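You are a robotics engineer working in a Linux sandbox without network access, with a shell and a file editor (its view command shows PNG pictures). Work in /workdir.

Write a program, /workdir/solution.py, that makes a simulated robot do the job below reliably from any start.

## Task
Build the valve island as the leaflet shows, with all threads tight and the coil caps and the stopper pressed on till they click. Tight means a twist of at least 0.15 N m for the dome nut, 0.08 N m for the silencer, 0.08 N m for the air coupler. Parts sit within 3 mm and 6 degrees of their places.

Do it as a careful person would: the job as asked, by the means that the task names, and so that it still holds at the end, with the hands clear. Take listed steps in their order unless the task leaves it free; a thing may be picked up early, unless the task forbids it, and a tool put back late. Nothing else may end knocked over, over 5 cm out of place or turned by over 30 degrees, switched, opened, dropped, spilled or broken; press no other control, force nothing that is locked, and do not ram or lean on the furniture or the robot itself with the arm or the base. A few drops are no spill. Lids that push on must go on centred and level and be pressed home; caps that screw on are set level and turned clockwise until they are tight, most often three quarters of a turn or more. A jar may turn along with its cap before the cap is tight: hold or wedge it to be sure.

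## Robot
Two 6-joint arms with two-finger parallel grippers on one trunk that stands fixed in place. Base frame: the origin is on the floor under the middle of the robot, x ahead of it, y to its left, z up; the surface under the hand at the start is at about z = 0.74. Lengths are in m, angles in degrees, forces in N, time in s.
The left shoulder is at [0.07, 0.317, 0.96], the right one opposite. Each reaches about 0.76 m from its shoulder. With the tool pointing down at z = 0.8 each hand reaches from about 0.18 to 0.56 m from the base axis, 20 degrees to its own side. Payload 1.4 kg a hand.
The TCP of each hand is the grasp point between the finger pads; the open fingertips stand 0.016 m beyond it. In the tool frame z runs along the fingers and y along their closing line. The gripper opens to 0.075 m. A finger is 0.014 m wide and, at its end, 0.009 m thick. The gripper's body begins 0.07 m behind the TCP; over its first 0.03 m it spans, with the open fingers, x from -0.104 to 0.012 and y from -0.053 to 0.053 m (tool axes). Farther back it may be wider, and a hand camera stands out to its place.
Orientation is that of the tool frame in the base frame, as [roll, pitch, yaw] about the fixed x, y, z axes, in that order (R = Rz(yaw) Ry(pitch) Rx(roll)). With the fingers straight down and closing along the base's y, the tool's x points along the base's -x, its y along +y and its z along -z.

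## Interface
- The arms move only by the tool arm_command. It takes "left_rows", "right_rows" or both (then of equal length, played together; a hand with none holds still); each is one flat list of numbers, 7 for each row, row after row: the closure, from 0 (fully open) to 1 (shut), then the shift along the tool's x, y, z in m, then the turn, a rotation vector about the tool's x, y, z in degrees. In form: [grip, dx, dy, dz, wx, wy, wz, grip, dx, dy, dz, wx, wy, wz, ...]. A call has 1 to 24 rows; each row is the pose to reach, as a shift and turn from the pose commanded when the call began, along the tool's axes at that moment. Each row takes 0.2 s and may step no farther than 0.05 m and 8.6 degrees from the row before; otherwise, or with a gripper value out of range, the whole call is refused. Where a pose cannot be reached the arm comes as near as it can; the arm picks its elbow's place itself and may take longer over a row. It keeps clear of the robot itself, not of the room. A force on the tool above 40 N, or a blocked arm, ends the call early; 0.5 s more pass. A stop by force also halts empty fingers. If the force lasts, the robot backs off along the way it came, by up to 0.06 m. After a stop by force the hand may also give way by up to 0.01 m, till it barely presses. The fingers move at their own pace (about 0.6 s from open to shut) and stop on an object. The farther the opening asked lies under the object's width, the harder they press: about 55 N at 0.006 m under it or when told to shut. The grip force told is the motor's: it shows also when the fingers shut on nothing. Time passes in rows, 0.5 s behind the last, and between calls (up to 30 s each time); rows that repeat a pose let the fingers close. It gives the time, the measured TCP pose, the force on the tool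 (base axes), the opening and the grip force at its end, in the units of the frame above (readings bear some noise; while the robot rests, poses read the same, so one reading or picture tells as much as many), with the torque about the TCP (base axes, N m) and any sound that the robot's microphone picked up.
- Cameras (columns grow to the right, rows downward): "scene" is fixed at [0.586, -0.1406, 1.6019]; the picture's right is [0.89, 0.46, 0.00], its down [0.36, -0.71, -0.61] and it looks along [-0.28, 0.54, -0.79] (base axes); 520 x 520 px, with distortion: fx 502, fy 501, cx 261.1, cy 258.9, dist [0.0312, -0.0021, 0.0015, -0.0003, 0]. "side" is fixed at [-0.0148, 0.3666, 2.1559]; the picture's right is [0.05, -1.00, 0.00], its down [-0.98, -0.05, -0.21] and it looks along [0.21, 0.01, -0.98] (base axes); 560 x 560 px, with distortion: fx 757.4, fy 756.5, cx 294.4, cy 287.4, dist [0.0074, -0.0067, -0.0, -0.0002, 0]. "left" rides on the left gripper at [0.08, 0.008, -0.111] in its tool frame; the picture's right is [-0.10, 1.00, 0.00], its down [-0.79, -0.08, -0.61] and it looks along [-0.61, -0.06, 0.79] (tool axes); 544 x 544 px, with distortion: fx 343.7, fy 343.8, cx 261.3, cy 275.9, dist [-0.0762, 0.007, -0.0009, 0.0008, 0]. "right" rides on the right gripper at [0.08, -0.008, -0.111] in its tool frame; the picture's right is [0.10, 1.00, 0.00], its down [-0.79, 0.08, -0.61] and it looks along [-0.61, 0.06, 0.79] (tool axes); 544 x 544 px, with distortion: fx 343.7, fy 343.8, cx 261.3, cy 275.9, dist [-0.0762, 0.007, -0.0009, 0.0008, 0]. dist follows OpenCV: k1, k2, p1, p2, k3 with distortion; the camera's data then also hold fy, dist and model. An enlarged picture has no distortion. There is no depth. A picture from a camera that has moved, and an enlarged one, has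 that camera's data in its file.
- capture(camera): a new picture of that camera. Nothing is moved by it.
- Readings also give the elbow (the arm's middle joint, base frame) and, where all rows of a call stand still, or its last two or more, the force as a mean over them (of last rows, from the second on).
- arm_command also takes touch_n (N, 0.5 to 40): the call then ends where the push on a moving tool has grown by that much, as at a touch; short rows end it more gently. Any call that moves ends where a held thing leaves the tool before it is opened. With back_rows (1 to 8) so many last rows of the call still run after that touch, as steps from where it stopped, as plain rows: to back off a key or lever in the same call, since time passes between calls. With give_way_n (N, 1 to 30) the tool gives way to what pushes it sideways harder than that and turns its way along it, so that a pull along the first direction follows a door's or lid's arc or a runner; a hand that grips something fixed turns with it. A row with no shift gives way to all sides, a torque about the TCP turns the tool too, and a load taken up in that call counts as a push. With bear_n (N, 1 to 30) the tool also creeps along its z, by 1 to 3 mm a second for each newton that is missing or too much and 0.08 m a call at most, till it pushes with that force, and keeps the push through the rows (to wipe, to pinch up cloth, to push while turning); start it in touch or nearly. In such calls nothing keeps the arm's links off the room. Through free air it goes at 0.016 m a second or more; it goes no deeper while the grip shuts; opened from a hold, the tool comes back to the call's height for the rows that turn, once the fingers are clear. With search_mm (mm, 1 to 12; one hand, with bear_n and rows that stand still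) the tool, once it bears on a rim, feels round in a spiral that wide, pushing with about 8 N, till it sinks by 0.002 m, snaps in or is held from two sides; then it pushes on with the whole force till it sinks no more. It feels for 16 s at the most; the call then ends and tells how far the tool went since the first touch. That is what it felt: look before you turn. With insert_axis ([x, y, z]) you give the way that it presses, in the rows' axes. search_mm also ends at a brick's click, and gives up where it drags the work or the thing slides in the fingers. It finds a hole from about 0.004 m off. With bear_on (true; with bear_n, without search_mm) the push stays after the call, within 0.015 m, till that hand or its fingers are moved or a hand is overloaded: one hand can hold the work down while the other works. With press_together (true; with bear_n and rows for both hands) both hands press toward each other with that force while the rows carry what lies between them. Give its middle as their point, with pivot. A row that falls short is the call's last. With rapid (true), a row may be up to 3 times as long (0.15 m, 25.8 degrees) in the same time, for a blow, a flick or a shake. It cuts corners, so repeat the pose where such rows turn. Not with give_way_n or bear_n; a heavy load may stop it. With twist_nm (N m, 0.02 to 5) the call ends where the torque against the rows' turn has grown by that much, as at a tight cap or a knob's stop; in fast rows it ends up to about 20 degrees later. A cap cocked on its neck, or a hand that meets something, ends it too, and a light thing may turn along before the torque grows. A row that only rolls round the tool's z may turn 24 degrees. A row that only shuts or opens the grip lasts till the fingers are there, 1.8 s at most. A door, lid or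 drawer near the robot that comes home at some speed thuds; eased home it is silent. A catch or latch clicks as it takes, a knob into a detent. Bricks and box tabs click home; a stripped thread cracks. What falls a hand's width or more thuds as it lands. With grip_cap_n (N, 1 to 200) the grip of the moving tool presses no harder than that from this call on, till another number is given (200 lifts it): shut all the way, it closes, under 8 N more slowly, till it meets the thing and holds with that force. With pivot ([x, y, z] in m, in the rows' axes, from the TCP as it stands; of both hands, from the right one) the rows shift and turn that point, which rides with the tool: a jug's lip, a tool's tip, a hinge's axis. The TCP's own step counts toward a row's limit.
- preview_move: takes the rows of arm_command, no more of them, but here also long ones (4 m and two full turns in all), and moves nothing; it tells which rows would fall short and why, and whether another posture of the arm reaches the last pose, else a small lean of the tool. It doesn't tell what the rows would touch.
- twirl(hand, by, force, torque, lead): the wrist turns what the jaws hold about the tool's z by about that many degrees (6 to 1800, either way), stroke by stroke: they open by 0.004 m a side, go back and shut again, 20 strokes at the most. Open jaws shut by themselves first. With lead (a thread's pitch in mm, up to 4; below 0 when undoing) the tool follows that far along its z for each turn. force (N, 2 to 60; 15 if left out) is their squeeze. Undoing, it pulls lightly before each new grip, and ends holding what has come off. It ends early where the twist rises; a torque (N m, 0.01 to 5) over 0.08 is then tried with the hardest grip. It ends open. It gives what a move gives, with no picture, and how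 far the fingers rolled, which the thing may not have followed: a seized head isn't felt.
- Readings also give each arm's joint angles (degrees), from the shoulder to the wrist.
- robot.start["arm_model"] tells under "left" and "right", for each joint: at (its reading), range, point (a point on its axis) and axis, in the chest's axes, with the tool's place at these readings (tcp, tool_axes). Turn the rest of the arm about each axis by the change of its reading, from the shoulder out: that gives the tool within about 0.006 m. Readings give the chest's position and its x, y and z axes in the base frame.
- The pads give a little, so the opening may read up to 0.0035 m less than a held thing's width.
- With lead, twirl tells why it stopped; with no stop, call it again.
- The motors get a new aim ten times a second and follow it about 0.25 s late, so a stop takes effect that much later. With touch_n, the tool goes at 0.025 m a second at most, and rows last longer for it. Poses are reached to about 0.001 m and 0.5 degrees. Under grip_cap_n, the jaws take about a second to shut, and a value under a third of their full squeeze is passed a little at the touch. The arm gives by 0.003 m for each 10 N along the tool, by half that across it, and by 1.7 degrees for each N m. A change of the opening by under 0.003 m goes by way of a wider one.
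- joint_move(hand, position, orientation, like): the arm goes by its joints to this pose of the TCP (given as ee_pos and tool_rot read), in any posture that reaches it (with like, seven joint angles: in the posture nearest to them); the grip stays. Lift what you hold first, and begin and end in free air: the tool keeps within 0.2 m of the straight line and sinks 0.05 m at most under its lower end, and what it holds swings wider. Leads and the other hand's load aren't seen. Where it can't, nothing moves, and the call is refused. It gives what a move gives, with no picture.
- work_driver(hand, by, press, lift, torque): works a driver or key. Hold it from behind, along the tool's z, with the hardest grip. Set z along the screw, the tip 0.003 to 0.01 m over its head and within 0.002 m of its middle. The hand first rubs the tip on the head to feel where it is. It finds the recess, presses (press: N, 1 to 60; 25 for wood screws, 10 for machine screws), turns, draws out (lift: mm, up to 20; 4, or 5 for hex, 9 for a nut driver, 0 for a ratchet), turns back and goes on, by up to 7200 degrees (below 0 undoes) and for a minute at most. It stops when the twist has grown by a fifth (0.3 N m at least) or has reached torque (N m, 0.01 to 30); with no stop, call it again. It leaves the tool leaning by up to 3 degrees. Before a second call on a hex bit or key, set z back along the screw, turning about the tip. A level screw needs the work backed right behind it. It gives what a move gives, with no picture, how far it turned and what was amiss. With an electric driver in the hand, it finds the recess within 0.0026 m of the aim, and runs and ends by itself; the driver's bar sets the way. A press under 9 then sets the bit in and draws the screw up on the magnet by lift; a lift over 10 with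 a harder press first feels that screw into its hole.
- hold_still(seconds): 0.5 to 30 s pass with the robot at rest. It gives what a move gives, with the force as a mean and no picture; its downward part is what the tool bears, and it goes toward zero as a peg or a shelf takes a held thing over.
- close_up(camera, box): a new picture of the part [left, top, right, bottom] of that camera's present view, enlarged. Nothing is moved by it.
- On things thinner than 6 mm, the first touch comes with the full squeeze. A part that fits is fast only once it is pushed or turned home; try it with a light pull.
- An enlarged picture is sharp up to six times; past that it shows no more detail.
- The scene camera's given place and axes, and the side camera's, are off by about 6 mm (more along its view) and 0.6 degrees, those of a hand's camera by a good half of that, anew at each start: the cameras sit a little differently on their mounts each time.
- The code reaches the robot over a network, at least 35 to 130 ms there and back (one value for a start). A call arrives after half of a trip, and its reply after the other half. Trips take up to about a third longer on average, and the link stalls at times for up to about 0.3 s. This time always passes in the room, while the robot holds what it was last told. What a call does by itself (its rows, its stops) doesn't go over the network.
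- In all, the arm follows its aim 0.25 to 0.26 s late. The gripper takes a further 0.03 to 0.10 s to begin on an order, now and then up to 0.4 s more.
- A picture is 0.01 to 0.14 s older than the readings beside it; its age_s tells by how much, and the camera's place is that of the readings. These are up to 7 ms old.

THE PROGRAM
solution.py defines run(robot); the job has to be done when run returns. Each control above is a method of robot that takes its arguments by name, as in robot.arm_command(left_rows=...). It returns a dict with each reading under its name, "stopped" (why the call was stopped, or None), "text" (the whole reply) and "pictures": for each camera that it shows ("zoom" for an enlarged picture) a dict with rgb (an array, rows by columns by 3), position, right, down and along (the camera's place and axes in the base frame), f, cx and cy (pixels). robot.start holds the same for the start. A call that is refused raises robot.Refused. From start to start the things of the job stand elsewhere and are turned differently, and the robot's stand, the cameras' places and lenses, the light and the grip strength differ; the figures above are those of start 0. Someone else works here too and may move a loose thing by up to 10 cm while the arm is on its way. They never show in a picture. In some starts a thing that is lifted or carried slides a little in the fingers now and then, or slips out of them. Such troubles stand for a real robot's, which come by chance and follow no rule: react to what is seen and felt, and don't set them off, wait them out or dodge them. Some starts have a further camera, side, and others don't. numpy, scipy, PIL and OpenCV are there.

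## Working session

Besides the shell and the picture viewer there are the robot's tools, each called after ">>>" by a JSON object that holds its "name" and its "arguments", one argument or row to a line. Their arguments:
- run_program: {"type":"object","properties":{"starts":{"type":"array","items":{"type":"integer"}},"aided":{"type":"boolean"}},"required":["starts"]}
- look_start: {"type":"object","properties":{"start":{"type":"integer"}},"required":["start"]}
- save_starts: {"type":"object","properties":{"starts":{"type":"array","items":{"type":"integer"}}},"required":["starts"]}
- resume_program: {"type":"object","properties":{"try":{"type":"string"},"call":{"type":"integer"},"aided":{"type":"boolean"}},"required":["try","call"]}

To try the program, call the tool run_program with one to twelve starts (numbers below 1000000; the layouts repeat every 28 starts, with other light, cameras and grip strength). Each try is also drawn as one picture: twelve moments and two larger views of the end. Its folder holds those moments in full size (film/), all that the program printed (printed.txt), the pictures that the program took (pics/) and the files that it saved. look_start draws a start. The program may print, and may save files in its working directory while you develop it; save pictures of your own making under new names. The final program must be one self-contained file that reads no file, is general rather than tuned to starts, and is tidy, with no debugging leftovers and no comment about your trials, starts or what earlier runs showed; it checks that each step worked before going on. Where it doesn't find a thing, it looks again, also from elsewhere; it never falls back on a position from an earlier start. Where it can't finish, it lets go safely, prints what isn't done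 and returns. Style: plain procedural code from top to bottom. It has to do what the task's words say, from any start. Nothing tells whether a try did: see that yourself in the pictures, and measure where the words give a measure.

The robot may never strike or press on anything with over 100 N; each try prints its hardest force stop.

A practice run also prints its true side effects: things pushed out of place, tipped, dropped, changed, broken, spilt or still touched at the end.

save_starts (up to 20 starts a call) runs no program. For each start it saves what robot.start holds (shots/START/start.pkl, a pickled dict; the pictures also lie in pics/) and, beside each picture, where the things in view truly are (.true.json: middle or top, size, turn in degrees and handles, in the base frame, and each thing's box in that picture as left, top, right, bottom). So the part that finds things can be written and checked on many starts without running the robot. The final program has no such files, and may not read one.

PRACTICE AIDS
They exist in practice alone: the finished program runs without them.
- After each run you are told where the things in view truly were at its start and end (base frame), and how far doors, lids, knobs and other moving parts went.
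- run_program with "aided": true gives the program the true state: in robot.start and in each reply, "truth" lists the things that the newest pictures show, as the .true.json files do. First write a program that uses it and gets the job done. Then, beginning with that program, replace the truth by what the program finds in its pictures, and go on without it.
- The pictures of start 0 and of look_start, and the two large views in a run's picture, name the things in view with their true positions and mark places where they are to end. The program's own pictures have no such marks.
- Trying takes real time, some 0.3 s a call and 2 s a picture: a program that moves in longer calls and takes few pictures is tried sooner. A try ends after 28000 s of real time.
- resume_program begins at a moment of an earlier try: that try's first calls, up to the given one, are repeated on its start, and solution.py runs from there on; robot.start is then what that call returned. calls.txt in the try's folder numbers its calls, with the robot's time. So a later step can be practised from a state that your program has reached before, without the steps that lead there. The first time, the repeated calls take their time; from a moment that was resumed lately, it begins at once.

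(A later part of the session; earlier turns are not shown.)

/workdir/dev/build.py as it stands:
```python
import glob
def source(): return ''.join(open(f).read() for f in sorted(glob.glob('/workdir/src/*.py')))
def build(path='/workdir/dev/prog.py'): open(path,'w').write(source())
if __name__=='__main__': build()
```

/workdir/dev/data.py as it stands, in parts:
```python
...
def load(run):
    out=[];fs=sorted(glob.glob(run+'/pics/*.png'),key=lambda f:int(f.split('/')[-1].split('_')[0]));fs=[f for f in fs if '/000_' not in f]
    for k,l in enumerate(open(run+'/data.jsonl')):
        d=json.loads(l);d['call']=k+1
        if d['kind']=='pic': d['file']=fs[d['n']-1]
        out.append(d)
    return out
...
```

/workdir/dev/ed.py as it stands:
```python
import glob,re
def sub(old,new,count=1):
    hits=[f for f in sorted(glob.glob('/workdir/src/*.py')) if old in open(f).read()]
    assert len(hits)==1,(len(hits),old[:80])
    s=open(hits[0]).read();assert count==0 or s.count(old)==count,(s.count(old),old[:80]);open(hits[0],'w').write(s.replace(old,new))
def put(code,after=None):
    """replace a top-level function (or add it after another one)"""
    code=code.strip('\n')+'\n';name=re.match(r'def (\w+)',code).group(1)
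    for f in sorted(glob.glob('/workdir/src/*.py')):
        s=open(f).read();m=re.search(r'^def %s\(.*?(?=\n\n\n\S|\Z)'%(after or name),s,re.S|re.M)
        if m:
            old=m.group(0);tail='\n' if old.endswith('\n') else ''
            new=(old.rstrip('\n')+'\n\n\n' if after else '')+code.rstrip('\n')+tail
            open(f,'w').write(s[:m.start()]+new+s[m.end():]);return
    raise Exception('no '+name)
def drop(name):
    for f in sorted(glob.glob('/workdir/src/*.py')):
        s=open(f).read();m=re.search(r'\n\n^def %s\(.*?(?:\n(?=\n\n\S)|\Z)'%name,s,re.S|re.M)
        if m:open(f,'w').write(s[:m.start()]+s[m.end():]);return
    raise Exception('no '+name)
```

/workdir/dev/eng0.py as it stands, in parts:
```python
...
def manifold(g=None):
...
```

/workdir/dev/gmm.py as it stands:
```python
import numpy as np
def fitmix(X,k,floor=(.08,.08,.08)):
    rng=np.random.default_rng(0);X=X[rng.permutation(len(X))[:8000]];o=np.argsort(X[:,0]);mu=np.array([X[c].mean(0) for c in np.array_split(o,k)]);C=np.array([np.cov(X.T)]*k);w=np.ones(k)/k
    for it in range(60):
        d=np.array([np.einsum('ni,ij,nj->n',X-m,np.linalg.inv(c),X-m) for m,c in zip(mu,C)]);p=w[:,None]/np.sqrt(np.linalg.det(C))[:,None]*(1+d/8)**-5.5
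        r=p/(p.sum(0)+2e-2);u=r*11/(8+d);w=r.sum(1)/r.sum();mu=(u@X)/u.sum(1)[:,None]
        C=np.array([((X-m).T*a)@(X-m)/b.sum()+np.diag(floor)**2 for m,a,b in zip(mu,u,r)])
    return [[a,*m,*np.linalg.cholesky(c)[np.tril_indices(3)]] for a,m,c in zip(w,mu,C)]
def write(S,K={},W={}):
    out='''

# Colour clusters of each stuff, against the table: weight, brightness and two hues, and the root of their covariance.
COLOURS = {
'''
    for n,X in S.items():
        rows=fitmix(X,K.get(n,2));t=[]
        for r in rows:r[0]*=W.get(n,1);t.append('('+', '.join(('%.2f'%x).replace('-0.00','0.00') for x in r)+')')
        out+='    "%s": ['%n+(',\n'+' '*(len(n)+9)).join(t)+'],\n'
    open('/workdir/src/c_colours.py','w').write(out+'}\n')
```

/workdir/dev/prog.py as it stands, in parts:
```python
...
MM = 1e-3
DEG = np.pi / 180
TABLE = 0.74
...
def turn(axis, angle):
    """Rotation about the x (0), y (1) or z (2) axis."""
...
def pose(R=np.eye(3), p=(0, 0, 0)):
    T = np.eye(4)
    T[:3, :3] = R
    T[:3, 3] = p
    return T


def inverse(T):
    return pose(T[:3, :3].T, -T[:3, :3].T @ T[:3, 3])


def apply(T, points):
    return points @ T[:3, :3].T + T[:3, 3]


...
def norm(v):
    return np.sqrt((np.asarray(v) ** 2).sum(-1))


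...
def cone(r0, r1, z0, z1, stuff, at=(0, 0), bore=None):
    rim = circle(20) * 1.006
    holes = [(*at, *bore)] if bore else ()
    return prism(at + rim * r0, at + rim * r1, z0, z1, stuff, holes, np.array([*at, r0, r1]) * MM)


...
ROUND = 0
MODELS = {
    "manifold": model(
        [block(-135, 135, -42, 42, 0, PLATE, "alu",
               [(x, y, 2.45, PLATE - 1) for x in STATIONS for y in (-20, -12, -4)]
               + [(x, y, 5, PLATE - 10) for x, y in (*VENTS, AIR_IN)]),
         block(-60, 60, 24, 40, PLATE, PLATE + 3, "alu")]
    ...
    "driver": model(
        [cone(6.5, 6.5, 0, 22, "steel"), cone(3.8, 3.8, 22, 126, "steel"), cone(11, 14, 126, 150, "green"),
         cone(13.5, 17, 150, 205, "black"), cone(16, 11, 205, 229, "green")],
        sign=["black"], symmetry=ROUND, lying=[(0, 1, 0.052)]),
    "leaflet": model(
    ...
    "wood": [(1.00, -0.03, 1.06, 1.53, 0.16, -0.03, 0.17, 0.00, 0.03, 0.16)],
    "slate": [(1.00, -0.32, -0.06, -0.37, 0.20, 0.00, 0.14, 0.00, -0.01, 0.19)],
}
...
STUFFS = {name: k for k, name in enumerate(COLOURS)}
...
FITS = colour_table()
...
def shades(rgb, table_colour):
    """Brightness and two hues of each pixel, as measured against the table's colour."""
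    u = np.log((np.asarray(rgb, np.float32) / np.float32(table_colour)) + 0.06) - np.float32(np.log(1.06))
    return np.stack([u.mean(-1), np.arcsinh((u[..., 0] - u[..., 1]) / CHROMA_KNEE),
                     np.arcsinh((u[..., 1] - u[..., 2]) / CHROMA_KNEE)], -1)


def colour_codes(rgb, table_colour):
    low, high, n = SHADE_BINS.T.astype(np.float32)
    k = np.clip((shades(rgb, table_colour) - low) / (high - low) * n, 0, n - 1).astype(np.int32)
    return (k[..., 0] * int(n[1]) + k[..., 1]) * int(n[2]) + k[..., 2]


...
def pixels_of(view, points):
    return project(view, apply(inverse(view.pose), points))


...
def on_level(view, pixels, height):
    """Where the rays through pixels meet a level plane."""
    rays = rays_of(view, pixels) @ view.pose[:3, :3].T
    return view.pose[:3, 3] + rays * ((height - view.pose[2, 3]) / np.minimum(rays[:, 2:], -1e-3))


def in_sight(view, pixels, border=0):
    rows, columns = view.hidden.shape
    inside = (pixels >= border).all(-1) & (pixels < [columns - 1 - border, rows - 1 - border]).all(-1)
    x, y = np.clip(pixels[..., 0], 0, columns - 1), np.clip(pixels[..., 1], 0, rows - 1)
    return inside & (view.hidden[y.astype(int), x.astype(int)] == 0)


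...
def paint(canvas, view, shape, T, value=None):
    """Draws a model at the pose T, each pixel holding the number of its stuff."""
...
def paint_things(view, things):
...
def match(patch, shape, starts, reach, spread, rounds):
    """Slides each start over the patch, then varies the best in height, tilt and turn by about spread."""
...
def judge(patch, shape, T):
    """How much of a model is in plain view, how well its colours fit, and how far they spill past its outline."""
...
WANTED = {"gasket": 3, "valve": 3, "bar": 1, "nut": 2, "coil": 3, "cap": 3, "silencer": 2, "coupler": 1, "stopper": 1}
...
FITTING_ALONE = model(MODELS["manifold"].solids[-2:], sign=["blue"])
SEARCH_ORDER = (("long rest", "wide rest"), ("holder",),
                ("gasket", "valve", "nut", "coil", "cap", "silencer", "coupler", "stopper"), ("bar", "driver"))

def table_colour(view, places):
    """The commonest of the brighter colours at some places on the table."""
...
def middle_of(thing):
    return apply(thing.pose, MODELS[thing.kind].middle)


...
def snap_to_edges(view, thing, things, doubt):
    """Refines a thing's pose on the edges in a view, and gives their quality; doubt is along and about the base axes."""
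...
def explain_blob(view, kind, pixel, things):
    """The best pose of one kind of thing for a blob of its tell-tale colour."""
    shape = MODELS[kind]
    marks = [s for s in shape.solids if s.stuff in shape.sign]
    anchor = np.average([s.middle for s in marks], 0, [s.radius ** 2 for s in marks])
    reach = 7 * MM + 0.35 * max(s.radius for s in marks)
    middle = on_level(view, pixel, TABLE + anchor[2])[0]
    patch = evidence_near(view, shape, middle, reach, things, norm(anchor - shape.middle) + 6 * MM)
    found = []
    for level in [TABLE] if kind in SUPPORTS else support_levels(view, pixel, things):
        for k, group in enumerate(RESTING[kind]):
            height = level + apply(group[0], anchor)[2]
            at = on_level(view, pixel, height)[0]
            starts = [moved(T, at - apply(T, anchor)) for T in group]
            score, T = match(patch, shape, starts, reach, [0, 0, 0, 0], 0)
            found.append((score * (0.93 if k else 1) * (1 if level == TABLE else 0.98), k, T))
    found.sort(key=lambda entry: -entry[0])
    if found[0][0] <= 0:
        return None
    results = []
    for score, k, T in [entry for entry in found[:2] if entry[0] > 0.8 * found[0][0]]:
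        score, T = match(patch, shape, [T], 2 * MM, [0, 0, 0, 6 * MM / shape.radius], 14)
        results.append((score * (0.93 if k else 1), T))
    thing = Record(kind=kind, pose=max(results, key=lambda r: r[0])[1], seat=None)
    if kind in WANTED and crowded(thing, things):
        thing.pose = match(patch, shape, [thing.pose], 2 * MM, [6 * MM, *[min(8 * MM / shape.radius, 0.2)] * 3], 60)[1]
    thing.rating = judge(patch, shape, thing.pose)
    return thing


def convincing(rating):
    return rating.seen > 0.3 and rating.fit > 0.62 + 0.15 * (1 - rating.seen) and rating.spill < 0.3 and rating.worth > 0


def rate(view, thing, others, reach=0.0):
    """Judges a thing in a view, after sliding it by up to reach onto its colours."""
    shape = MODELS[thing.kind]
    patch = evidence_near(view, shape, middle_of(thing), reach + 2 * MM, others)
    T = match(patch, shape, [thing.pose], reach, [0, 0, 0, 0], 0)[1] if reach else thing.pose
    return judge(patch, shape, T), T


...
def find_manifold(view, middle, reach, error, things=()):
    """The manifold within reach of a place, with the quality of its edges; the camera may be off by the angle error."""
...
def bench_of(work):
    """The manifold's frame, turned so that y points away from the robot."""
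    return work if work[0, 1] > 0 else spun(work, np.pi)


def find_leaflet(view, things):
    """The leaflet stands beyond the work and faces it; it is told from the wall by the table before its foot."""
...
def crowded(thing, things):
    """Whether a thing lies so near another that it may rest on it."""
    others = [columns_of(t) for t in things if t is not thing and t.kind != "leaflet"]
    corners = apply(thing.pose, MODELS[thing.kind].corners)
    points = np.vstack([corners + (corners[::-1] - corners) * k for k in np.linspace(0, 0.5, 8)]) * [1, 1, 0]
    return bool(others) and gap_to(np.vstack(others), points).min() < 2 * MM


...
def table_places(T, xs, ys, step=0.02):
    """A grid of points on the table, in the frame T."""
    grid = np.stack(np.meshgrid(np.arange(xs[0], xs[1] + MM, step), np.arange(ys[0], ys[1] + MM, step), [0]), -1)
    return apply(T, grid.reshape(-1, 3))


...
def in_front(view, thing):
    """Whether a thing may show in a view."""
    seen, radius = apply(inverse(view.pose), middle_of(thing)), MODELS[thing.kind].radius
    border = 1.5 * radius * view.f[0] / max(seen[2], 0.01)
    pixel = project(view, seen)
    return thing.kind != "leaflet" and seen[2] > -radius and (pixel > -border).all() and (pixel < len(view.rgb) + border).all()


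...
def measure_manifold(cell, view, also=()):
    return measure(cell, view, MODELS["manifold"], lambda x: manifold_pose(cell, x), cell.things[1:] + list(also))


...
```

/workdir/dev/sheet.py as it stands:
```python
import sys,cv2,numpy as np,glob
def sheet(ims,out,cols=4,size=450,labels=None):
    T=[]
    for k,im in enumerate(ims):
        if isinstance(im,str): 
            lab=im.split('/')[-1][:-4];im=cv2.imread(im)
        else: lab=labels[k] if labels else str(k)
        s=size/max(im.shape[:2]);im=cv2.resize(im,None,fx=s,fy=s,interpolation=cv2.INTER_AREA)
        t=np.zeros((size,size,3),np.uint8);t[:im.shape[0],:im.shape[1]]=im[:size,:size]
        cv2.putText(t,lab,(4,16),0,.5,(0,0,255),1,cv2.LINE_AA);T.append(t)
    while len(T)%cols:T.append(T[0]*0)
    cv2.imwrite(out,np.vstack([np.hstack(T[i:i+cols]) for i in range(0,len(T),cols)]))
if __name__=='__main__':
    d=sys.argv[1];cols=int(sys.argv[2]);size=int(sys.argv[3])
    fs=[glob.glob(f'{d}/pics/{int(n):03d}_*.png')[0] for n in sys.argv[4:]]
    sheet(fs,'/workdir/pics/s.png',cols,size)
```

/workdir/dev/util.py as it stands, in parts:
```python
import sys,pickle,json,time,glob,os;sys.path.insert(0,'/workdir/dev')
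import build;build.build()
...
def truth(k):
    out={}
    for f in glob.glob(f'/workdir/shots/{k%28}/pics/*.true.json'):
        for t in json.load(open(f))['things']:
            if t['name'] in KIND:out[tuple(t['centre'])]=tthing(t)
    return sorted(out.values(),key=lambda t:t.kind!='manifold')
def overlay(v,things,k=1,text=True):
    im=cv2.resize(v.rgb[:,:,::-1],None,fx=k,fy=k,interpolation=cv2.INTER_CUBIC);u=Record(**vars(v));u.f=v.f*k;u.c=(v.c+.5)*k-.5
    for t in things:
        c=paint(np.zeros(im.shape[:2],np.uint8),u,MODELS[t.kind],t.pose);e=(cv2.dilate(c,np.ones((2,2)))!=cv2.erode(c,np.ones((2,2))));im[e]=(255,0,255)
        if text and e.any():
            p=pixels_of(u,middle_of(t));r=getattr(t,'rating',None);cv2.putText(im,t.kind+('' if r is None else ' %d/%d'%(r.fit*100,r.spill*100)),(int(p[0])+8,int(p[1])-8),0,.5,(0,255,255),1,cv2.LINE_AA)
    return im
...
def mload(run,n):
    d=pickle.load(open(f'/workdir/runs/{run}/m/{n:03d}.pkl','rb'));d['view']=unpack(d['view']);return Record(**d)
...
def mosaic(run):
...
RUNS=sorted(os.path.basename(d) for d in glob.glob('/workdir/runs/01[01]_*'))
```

View /workdir/pics/s.png

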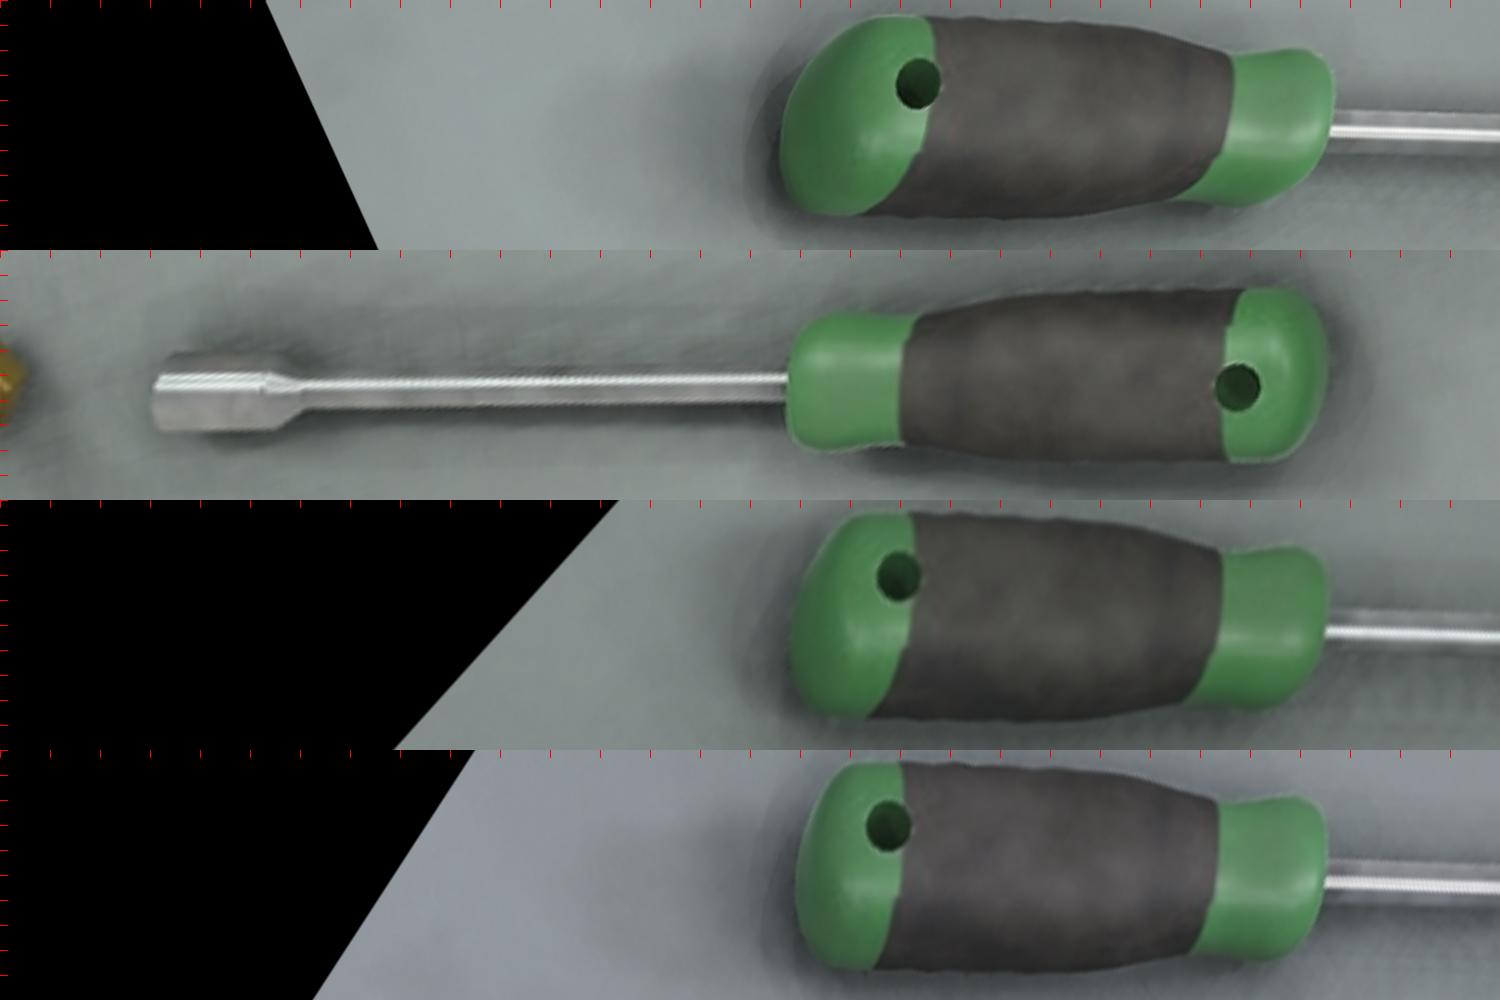

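```bash
cd /workdir; cat > /tmp/e.py <<'E'
import sys;sys.path.insert(0,'/workdir/dev')
from ed import *
sub('''        [cone(6.5, 6.5, 0, 22, "steel"), cone(3.8, 3.8, 22, 126, "steel"), cone(11, 14, 126, 150, "green"),
         cone(13.5, 17, 150, 205, "black"), cone(16, 11, 205, 229, "green")],
        sign=["black"], symmetry=ROUND, lying=[(0, 1, 0.052)]),''','''        [cone(6.7, 6.7, 0, 26, "steel"), cone(3.8, 3.8, 26, 127, "steel"), cone(11.5, 12.5, 127, 149, "lime"),
         cone(12.5, 16.3, 149, 175, "rubber"), cone(16.3, 16.7, 175, 211, "rubber"), cone(16.7, 11.5, 211, 229, "lime")],
        sign=["rubber"], symmetry=ROUND, lying=[(0, 1, -0.055)]),''')
sub('''    "slate": [(''','''    "rubber": [(1.0, -0.6, 0.5, 0.25, 0.2, 0, 0.1, 0, 0, 0.1)],
    "lime": [(1.0, -0.35, -1.6, 1.7, 0.2, 0, 0.25, 0, -0.15, 0.15)],
    "slate": [(''')
sub('''SEARCH_ORDER = (("long rest", "wide rest"), ("holder",),
                ("gasket", "valve", "nut", "coil", "cap", "silencer", "coupler", "stopper"), ("bar", "driver"))''','''SEARCH_ORDER = (("long rest", "wide rest", "holder", "driver"),
                ("gasket", "valve", "nut", "coil", "cap", "silencer", "coupler", "stopper"), ("bar",))''')
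put('''
def blobs(view, codes, stuff, things, bench):
    """Middles of the blobs of one stuff that lie on the table and that no known thing explains."""
    least = 400 if stuff in ("wood", "slate", "rubber") else 150 if stuff == "black" else 14
    known = paint_things(view, things)
    fits = FITS[STUFFS[stuff], codes]
    kernel = np.ones((3, 3), np.uint8)
    explained = cv2.dilate(((known > 0) & (FITS[known, codes] > 0.2 * fits)).astype(np.uint8), kernel)
    explained |= cv2.dilate((known == STUFFS[stuff]).astype(np.uint8), kernel, iterations=2)
    explained |= paint_things(view, [t for t in things if t.kind == "leaflet"])
    mask = cv2.morphologyEx(((fits > 0.6) & (explained == 0) & (view.hidden == 0)).astype(np.uint8), cv2.MORPH_OPEN, kernel)
    _, _, boxes, middles = cv2.connectedComponentsWithStats(mask)
    for area, pixel in zip(boxes[1:, 4], middles[1:]):
        place = on_level(view, pixel, TABLE + 0.01)[0]
        per_metre = view.f[0] / norm(place - view.pose[:3, 3])
        x, y, _ = apply(inverse(bench), place)
        if least < area / (per_metre * MM) ** 2 < 16000 and abs(x) < 0.62 and -0.2 < y < 0.42:
            yield pixel
''')
put('''
def discover(view, things, bench, groups=SEARCH_ORDER):
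    """New things that a view shows, besides the known ones."""
    codes = colour_codes(cv2.blur(view.rgb, (3, 3)), view.table)
    new = []
    for kinds in groups:
        guesses = []
        for stuff in sorted({MODELS[kind].sign[0] for kind in kinds}):
            for pixel in blobs(view, codes, stuff, things + new, bench):
                guesses += [explain_blob(view, kind, pixel, things + new) for kind in kinds if stuff in MODELS[kind].sign]
        for guess in sorted((g for g in guesses if g and convincing(g.rating)), key=lambda g: -merit(g)):
            guess.rating = rate(view, guess, things + new)[0]
            if convincing(guess.rating):
                new.append(guess)
    return new
''')
put('''
def merit(thing):
    return thing.rating.worth * thing.rating.fit ** 2 * (0.2 + thing.edges) ** 2
''',after='convincing')
sub('''    if kind in WANTED and crowded(thing, things):
        thing.pose = match(patch, shape, [thing.pose], 2 * MM, [6 * MM, *[min(8 * MM / shape.radius, 0.2)] * 3], 60)[1]
    thing.rating = judge(patch, shape, thing.pose)
    return thing''','''    thing.rating, thing.edges = judge(patch, shape, thing.pose), 0.0
    if thing.rating.fit < 0.45 or thing.rating.spill > 0.5:
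        return None
    if kind in WANTED and crowded(thing, things):
        leaning = Record(**vars(thing))
        leaning.pose = match(patch, shape, [thing.pose], 2 * MM, [6 * MM, *[min(8 * MM / shape.radius, 0.2)] * 3], 60)[1]
        leaning.edges = snap_to_edges(view, leaning, things, np.r_[2 * MM, 2 * MM, 3 * MM, [min(5 * MM / shape.radius, 0.15)] * 3]) - 0.06
    thing.edges = snap_to_edges(view, thing, things, [2 * MM, 2 * MM, 0.3 * MM, 0.005, 0.005, 3 * MM / shape.radius])
    if kind in WANTED and crowded(thing, things) and "leaning" in locals() and leaning.edges > thing.edges:
        thing = leaning
    thing.rating = judge(patch, shape, thing.pose)
    return thing''')
E
python /tmp/e.py
cat > dev/det.py <<'E'
# detection on the stored mosaics, compared with truth
from util import *
def registered(run):
    k=int(run.split('start')[1]);v=mosaic(run);tr=truth(k)
    m=find_manifold(v,np.array([.4,.1,TABLE]),.42,.5*DEG);v.pose=tr[0].pose@inverse(m.pose)@v.pose;return v,tr
def one(run):
    v,tr=registered(run);t0=time.time();th=[tr[0]];th.append(find_leaflet(v,th));th+=discover(v,th,bench_of(tr[0].pose));s=''
    for t in th[2:]:
        o=[u for u in tr if u.kind==t.kind and norm(u.centre-middle_of(t))<.012];t.true=o[0] if o else None
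    for kind in list(WANTED)+['long rest','wide rest','holder','driver']:
        l=[t for t in th if t.kind==kind];n=WANTED.get(kind,1)
        bad=len(l)!=n or any(u.kind==kind and not any(t.true is u for t in l) for u in tr)
        if bad:s+=' | %s %d/%d '%(kind,len(l),n)+' '.join('%s%d/%d/%d'%('' if t.true else '?',t.rating.fit*100,t.edges*100,t.rating.seen*100) for t in l)
    e=[norm((t.true.centre-middle_of(t)))/MM for t in th[2:] if t.true]
    print(run,'%.1fs'%(time.time()-t0),'err %.1f max %.1f'%(np.median(e),max(e)),'minq %.2f'%min(t.edges for t in th[2:] if t.true),s,flush=True)
    pickle.dump((th,v.pose),open(f'/tmp/det_{run}.pkl','wb'));im=overlay(v,th);im[v.hidden>0]//=2;cv2.imwrite(f'/tmp/det_{run}.jpg',im)
if __name__=='__main__':
    from multiprocessing import Pool
    cv2.setNumThreads(1)
    Pool(2).map(one,sys.argv[1:] or [r for r in RUNS if r!='010_start16'],1)
E
OMP_NUM_THREADS=1 python dev/det.py
```

```text
010_start9 5.7s err 2.5 max 3.4 minq 0.69  | bar 2/1 71/79/100 ?95/31/75 | nut 3/2 93/74/100 92/76/100 ?78/26/100 | coupler 0/1 
011_start0 6.8s err 2.7 max 11.6 minq 0.24  | gasket 3/3 ?88/75/99 84/83/100 83/86/100 | bar 4/1 ?92/61/82 ?93/44/92 71/24/81 ?95/6/36 | coil 4/3 91/48/100 93/46/100 90/61/100 ?62/15/100 | coupler 0/1  | long rest 0/1 
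011_start10 4.8s err 2.8 max 6.1 minq 0.36  | gasket 2/3 80/81/100 71/85/100 | nut 3/2 94/57/100 ?90/55/99 ?86/27/100 | coupler 0/1 
011_start1 6.3s err 1.9 max 3.3 minq 0.53  | bar 3/1 92/59/100 ?91/58/63 ?83/23/55 | nut 3/2 95/62/100 93/52/100 ?88/31/100 | coupler 0/1 
011_start17 5.1s err 1.3 max 2.1 minq 0.45  | gasket 2/3 ?85/68/97 62/82/100 | bar 1/1 ?88/76/93 | nut 3/2 90/62/100 92/56/100 ?71/22/98 | coil 4/3 85/75/100 86/75/100 87/72/100 ?76/18/69 | coupler 0/1 
011_start12 5.4s err 3.4 max 4.4 minq 0.60  | gasket 2/3 78/84/100 70/83/100 | bar 0/1  | nut 3/2 94/77/100 94/67/100 ?86/25/100 | coupler 0/1  | long rest 0/1  | wide rest 0/1 
011_start18 5.7s err 2.4 max 3.8 minq 0.72  | gasket 0/3  | bar 1/1 ?87/75/78 | nut 3/2 93/71/100 ?84/24/100 ?75/24/64 | coil 3/3 87/76/100 84/72/95 ?62/12/100 | cap 2/3 98/76/100 99/73/100 | coupler 0/1  | long rest 0/1  | driver 0/1 
011_start2 6.5s err 2.2 max 11.6 minq 0.56  | bar 2/1 ?90/80/92 ?92/8/73 | nut 3/2 95/68/100 93/64/100 ?77/21/100 | coupler 0/1 
011_start21 6.9s err 3.5 max 5.1 minq 0.59  | bar 3/1 ?94/73/92 ?77/24/92 ?77/27/64 | nut 3/2 95/62/100 93/59/100 ?64/16/98 | coil 5/3 76/70/100 77/65/100 64/60/100 ?69/14/84 ?77/13/77 | coupler 0/1 
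011_start27 5.9s err 1.7 max 6.1 minq 0.63  | gasket 1/3 65/77/100 | bar 3/1 88/72/97 ?91/64/79 ?82/19/81 | coupler 0/1 
011_start4 6.5s err 1.7 max 2.5 minq 0.64  | gasket 2/3 84/88/100 66/81/100 | bar 2/1 ?86/83/60 ?90/18/50 | nut 3/2 95/67/100 93/63/100 ?80/23/100 | coil 5/3 90/74/100 87/74/100 87/74/100 ?67/17/100 ?64/13/100 | coupler 0/1  | long rest 0/1  | wide rest 0/1 
011_start5 5.4s err 2.7 max 4.3 minq 0.38  | gasket 0/3  | bar 1/1 ?92/74/98 | nut 3/2 94/70/100 85/37/100 ?79/24/100 | coupler 0/1  | driver 0/1 
011_start8 7.3s err 1.2 max 3.0 minq 0.28  | bar 3/1 ?90/71/100 ?92/33/100 ?91/57/36 | nut 3/2 94/67/100 91/66/100 ?75/18/99 | coil 4/3 76/69/100 73/64/100 74/69/100 ?70/22/88 | coupler 0/1  | holder 0/1 
```

```bash
cd /workdir; cat > dev/train.py <<'E'
# self-training of the colour clusters on mosaics and hand views
from util import *
from det import registered
import gmm,collections
rng=np.random.default_rng(0)
def gather(S,v,th,bench,n,scene):
    sh=shades(cv2.blur(v.rgb,(3,3)) if rng.random()<.6 else v.rgb,v.table);allk=paint_things(v,th);ok=v.hidden==0;k3=np.ones((3,3),np.uint8)
    take=lambda name,m,n:S[name].append(sh[m][rng.permutation(m.sum())[:n]])
    for t in th:
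        if t.kind=='leaflet' or not t.good:continue
        c=paint(np.zeros_like(allk),v,MODELS[t.kind],t.pose)
        if not c.any():continue
        for st in np.unique(c)[1:]:
            m=(cv2.erode(((c==st)&(allk==st)).astype(np.uint8),k3)>0)&ok
            take(list(STUFFS)[st],m,n*(3 if t.kind in('manifold','coupler','bar') else 1))
    free=(cv2.dilate(allk,k3,iterations=2)==0)&ok
    def region(xs,ys):
        px=pixels_of(v,table_places(bench,xs,ys,.003));px=px[in_sight(v,px)].astype(int);m=np.zeros_like(ok);m[px[:,1],px[:,0]]=True;return m&free
    m=region((-.42,.42),(-.09,.28))&(abs(sh[...,1:])<.7).all(-1);take('table',m,3*n);take('table',m&(cv2.dilate(allk,k3,iterations=7)>0),2*n)
    take('floor',region((-.4,.4),(-.3,-.18))&(sh[...,1]>.35)&(sh[...,0]>-.45),n)
def one(run):
    S=collections.defaultdict(list);v,tr=registered(run);th,_=pickle.load(open(f'/tmp/det_{run}.pkl','rb'));bench=bench_of(tr[0].pose)
    for u in tr[1:]:
        if u.tilt==0 and not any(getattr(t,'true',None) is not None and norm(t.true.centre-u.centre)<1e-3 for t in th):
            u.pose=rate(v,u,th,.005)[1];u.edges=snap_to_edges(v,u,[],[.003,.003,.001,.01,.01,.05]);th=[t for t in th if t.kind!=u.kind or norm(middle_of(t)-u.centre)>.03]+[u]
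    for t in list(th[2:]):
        if t.kind=='nut' and t.edges<.35:
            best=Record(edges=0)
            for d in(0,.004,.008):
                for yaw in(0,.35,.7):
                    p=on_level(v,pixels_of(v,middle_of(t)),TABLE+.009)[0];a=(p-v.pose[:3,3])*[1,1,0];p=p+a/norm(a)*d
                    c=Record(kind='coupler',pose=pose(turn(2,yaw),[*p[:2],TABLE]),seat=None);c.edges=snap_to_edges(v,c,[],[.003,.003,.001,.01,.01,.2]);best=max(best,c,key=lambda c:c.edges)
            th.append(best)
    th=th[:2]+[t for t in th[2:] if t.edges>.4 and abs(apply(inverse(bench),middle_of(t))[1]-.09)<.22]
    for t in th:t.good=getattr(t,'edges',1)>.5
    gather(S,v,th,bench,150,True)
    for f in sorted(glob.glob(f'/workdir/runs/{run}/m/*manifold.jpg')):
        d=mload(run,int(f.split('/')[-1][:3]));u=d.view;cell=d.cell
        if run.startswith('010') or not cell.arms[u.hand].calibrated:continue
        fit=measure_manifold(cell,u)
        if fit is None or fit.quality<.6:continue
        u.pose=tr[0].pose@inverse(fit.pose);c=table_colour(u,table_places(bench,(-.4,.4),(-.09,.25),.01)[::1]);u.table=u.table if c is None or abs(np.diff(np.log(c/u.table))).max()>.012 else c
        T=[Record(**vars(t)) for t in th]
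        for t in T[2:]:
            t.good=False
            if in_front(u,t) and in_sight(u,pixels_of(u,middle_of(t))):
                t.pose=rate(u,t,[o for o in T if o is not t],.005)[1];t.good=snap_to_edges(u,t,[o for o in T if o is not t],[.003,.003,.002,.02,.02,.05])>.5
        gather(S,u,T,bench,40,False)
    return {k:np.vstack(s) for k,s in S.items()}
if __name__=='__main__':
    from multiprocessing import Pool
    cv2.setNumThreads(1)
    R=Pool(2).map(one,[r for r in RUNS if r!='010_start16'],1);S={n:np.vstack([r[n] for r in R if n in r]) for n in STUFFS}
    pickle.dump(S,open('/workdir/dev/col1.pkl','wb'))
    for n,s in S.items():print(n,len(s),np.percentile(s,[5,50,95],axis=0).T.round(2).tolist())
    gmm.write(S,dict(table=3,alu=3,steel=3,brass=3,black=3,red=1,floor=1,rubber=1,lime=1,copper=2,blue=2),dict(table=2.5))
E
sed -i 's/floor=(.08,.08,.08)/floor=(.08,.06,.06)/' dev/gmm.py; OMP_NUM_THREADS=1 python dev/train.py;OMP_NUM_THREADS=1 python dev/det.py
```

```text
table 15950 [[-0.66, -0.06, 0.11], [-0.13, -0.01, 0.1], [-0.11, -0.0, 0.1]]
floor 2768 [[-0.33, 0.05, 0.21], [0.42, 0.59, 0.73], [-0.06, 0.06, 0.2]]
hole 21278 [[-1.81, -1.13, -0.45], [-2.05, 0.1, 0.49], [-0.58, -0.22, 1.69]]
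alu 9570 [[-0.52, 0.19, 0.45], [-0.04, 0.18, 0.3], [-0.4, -0.24, -0.04]]
steel 15390 [[-0.8, -0.38, 0.35], [-0.09, 0.14, 0.36], [-0.5, -0.29, 0.05]]
white 7010 [[-0.49, 0.21, 0.44], [0.15, 0.29, 0.44], [-0.1, 0.18, 0.33]]
blue 10644 [[-1.14, -0.6, -0.17], [-1.75, -1.31, -0.43], [-2.14, -1.91, -1.19]]
brass 24546 [[-1.01, -0.68, -0.1], [0.47, 1.28, 1.46], [0.55, 2.22, 2.5]]
green 6571 [[-1.11, -0.46, -0.2], [-2.44, -2.14, -1.7], [1.3, 1.65, 1.87]]
black 16481 [[-1.41, -0.93, -0.54], [-0.16, 0.15, 0.43], [-0.56, -0.23, 0.14]]
amber 6224 [[-0.9, -0.35, -0.02], [1.14, 1.61, 1.74], [1.42, 2.21, 2.43]]
orange 6730 [[-1.06, -0.44, -0.18], [1.98, 2.33, 2.47], [1.28, 2.01, 2.34]]
copper 4887 [[-0.67, -0.34, -0.09], [1.58, 1.79, 1.85], [1.74, 2.01, 2.12]]
red 2470 [[-1.16, -0.79, -0.33], [2.15, 2.66, 2.86], [-0.06, 0.19, 0.45]]
wood 3810 [[-0.79, -0.01, 0.19], [0.71, 1.19, 1.37], [1.12, 1.48, 1.67]]
rubber 600 [[-1.0, -0.64, -0.47], [0.25, 0.5, 0.63], [0.03, 0.25, 0.43]]
lime 600 [[-0.95, -0.42, -0.14], [-2.02, -1.8, -1.04], [1.07, 1.83, 2.04]]
slate 1900 [[-0.81, -0.34, -0.24], [-0.14, -0.0, 0.12], [-0.56, -0.43, -0.22]]
010_start9 4.7s err 2.5 max 3.4 minq 0.70 
011_start0 6.1s err 2.5 max 4.1 minq 0.46  | bar 3/1 ?70/78/100 ?96/62/74 ?96/27/97 | coupler 0/1  | long rest 0/1 
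011_start1 5.4s err 1.9 max 3.3 minq 0.53  | gasket 1/3 66/86/100
011_start10 4.7s err 2.7 max 3.6 minq 0.60  | gasket 0/3  | nut 2/2 93/60/100 ?88/59/100
011_start17 4.4s err 1.2 max 9.1 minq 0.45  | gasket 1/3 85/68/98 | bar 1/1 ?88/75/96 | nut 3/2 88/62/100 90/58/100 ?71/25/98 | coupler 0/1 
011_start12 4.8s err 3.3 max 4.5 minq 0.64  | gasket 1/3 76/83/100 | bar 1/1 ?82/76/96
011_start18 4.4s err 2.4 max 3.7 minq 0.72  | gasket 0/3  | bar 1/1 ?92/74/95 | nut 1/2 93/71/100 | coil 2/3 86/76/100 85/74/95 | cap 2/3 97/77/100 95/77/100
011_start2 6.8s err 2.2 max 11.7 minq 0.56  | bar 4/1 66/74/99 ?87/80/90 ?93/29/100 ?93/13/80 | nut 3/2 95/70/100 92/68/100 ?81/24/100 | coupler 0/1 
011_start21 7.4s err 3.5 max 5.2 minq 0.60  | bar 2/1 89/60/96 ?93/73/91 | nut 3/2 95/61/100 93/63/100 ?67/22/98 | coupler 0/1 
011_start27 5.7s err 1.8 max 6.2 minq 0.62  | gasket 0/3  | bar 2/1 86/71/95 ?94/22/71
011_start4 6.0s err 1.6 max 2.6 minq 0.65  | gasket 1/3 84/88/100 | bar 2/1 ?82/83/100 ?89/8/67 | nut 4/2 93/69/100 93/64/100 ?82/26/100 ?82/0/31 | coupler 0/1  | long rest 0/1 
011_start5 6.1s err 2.8 max 4.3 minq 0.42  | gasket 0/3  | bar 1/1 ?83/73/95
011_start8 6.2s err 1.2 max 11.8 minq 0.29  | bar 3/1 76/65/98 ?92/74/93 ?95/46/33
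```

```bash
cd /workdir; cat > /tmp/e.py <<'E'
import sys;sys.path.insert(0,'/workdir/dev')
from ed import *
sub('149, "lime")','149, "green")');sub('229, "lime")','229, "green")')
sub('(fits > 0.6) & (explained == 0)','(fits > 0.45) & (explained == 0)')
E
python /tmp/e.py; sed -i '/"lime"/d' src/c_colours.py
python - <<'E'
s=open('/workdir/dev/train.py').read()
s=s.replace("            take(list(STUFFS)[st],m,","            if st==STUFFS['hole']:m&=(sh[...,0]<-.6)&(abs(sh[...,1:])<.7).all(-1)\n            if list(STUFFS)[st] in('brass',):m&=sh[...,2]>.9\n            take(list(STUFFS)[st],m,").replace("black=3,","black=3,green=3,")
open('/workdir/dev/train.py','w').write(s)
E
OMP_NUM_THREADS=1 python dev/train.py >/dev/null;OMP_NUM_THREADS=1 python dev/det.py; python - <<'E'
import sys;sys.path.insert(0,'/workdir/dev')
from util import *
ims=[]
for k in (0,5,18,21):
    im=cv2.imread(f'/tmp/det_011_start{k}.jpg');th,T=pickle.load(open(f'/tmp/det_011_start{k}.pkl','rb'));v=mosaic(f'011_start{k}');v.pose=T
    p=pixels_of(v,np.array([middle_of(t) for t in truth(k)]));c=((p.min(0)+p.max(0))/2).astype(int).clip(450,len(im)-450);ims.append(im[c[1]-450:c[1]+450,c[0]-450:c[0]+450])
sheet(ims,'/workdir/pics/s.png',2,900)
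E
```

```text
010_start9 4.2s err 2.5 max 3.4 minq 0.71  | bar 2/1 77/83/100 ?77/62/49
011_start0 5.2s err 2.4 max 4.1 minq 0.47  | bar 1/1 ?77/80/100 | coupler 0/1  | long rest 0/1 
011_start10 4.5s err 2.7 max 5.7 minq 0.35  | gasket 2/3 87/80/100 85/86/100 | nut 2/2 91/58/100 ?87/59/99
011_start1 5.1s err 1.9 max 3.4 minq 0.55 
011_start17 4.8s err 1.2 max 2.1 minq 0.45  | gasket 3/3 86/85/100 ?88/69/98 ?63/49/100 | bar 1/1 ?88/75/96 | nut 3/2 87/65/100 91/60/100 ?69/25/98 | coupler 0/1 
011_start12 4.7s err 3.3 max 4.3 minq 0.64  | gasket 2/3 82/86/100 78/85/100 | bar 1/1 ?87/42/96
011_start18 4.1s err 2.1 max 3.7 minq 0.73  | gasket 4/3 87/86/100 87/85/100 86/87/100 ?73/53/38 | bar 1/1 ?91/74/95 | nut 1/2 91/72/100 | coil 2/3 85/76/100 84/74/95 | cap 2/3 97/77/100 95/77/100
011_start2 5.5s err 2.3 max 11.7 minq 0.57  | bar 2/1 72/76/99 ?87/28/85 | nut 3/2 94/70/100 91/67/100 ?77/20/100 | coupler 0/1 
011_start21 5.3s err 3.5 max 5.2 minq 0.62  | bar 1/1 ?89/73/90 | coupler 0/1 
011_start27 5.1s err 1.9 max 6.2 minq 0.64  | bar 2/1 86/71/95 ?95/23/71
011_start4 4.8s err 1.6 max 2.6 minq 0.67  | gasket 3/3 ?86/80/91 85/83/100 84/88/100 | bar 1/1 ?83/84/100 | nut 3/2 92/71/100 93/67/100 ?79/24/100 | coupler 0/1  | long rest 0/1 
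011_start5 4.7s err 2.7 max 4.2 minq 0.43  | bar 1/1 ?79/75/96
011_start8 4.6s err 1.2 max 11.8 minq 0.30  | bar 2/1 83/65/98 ?87/70/93
```

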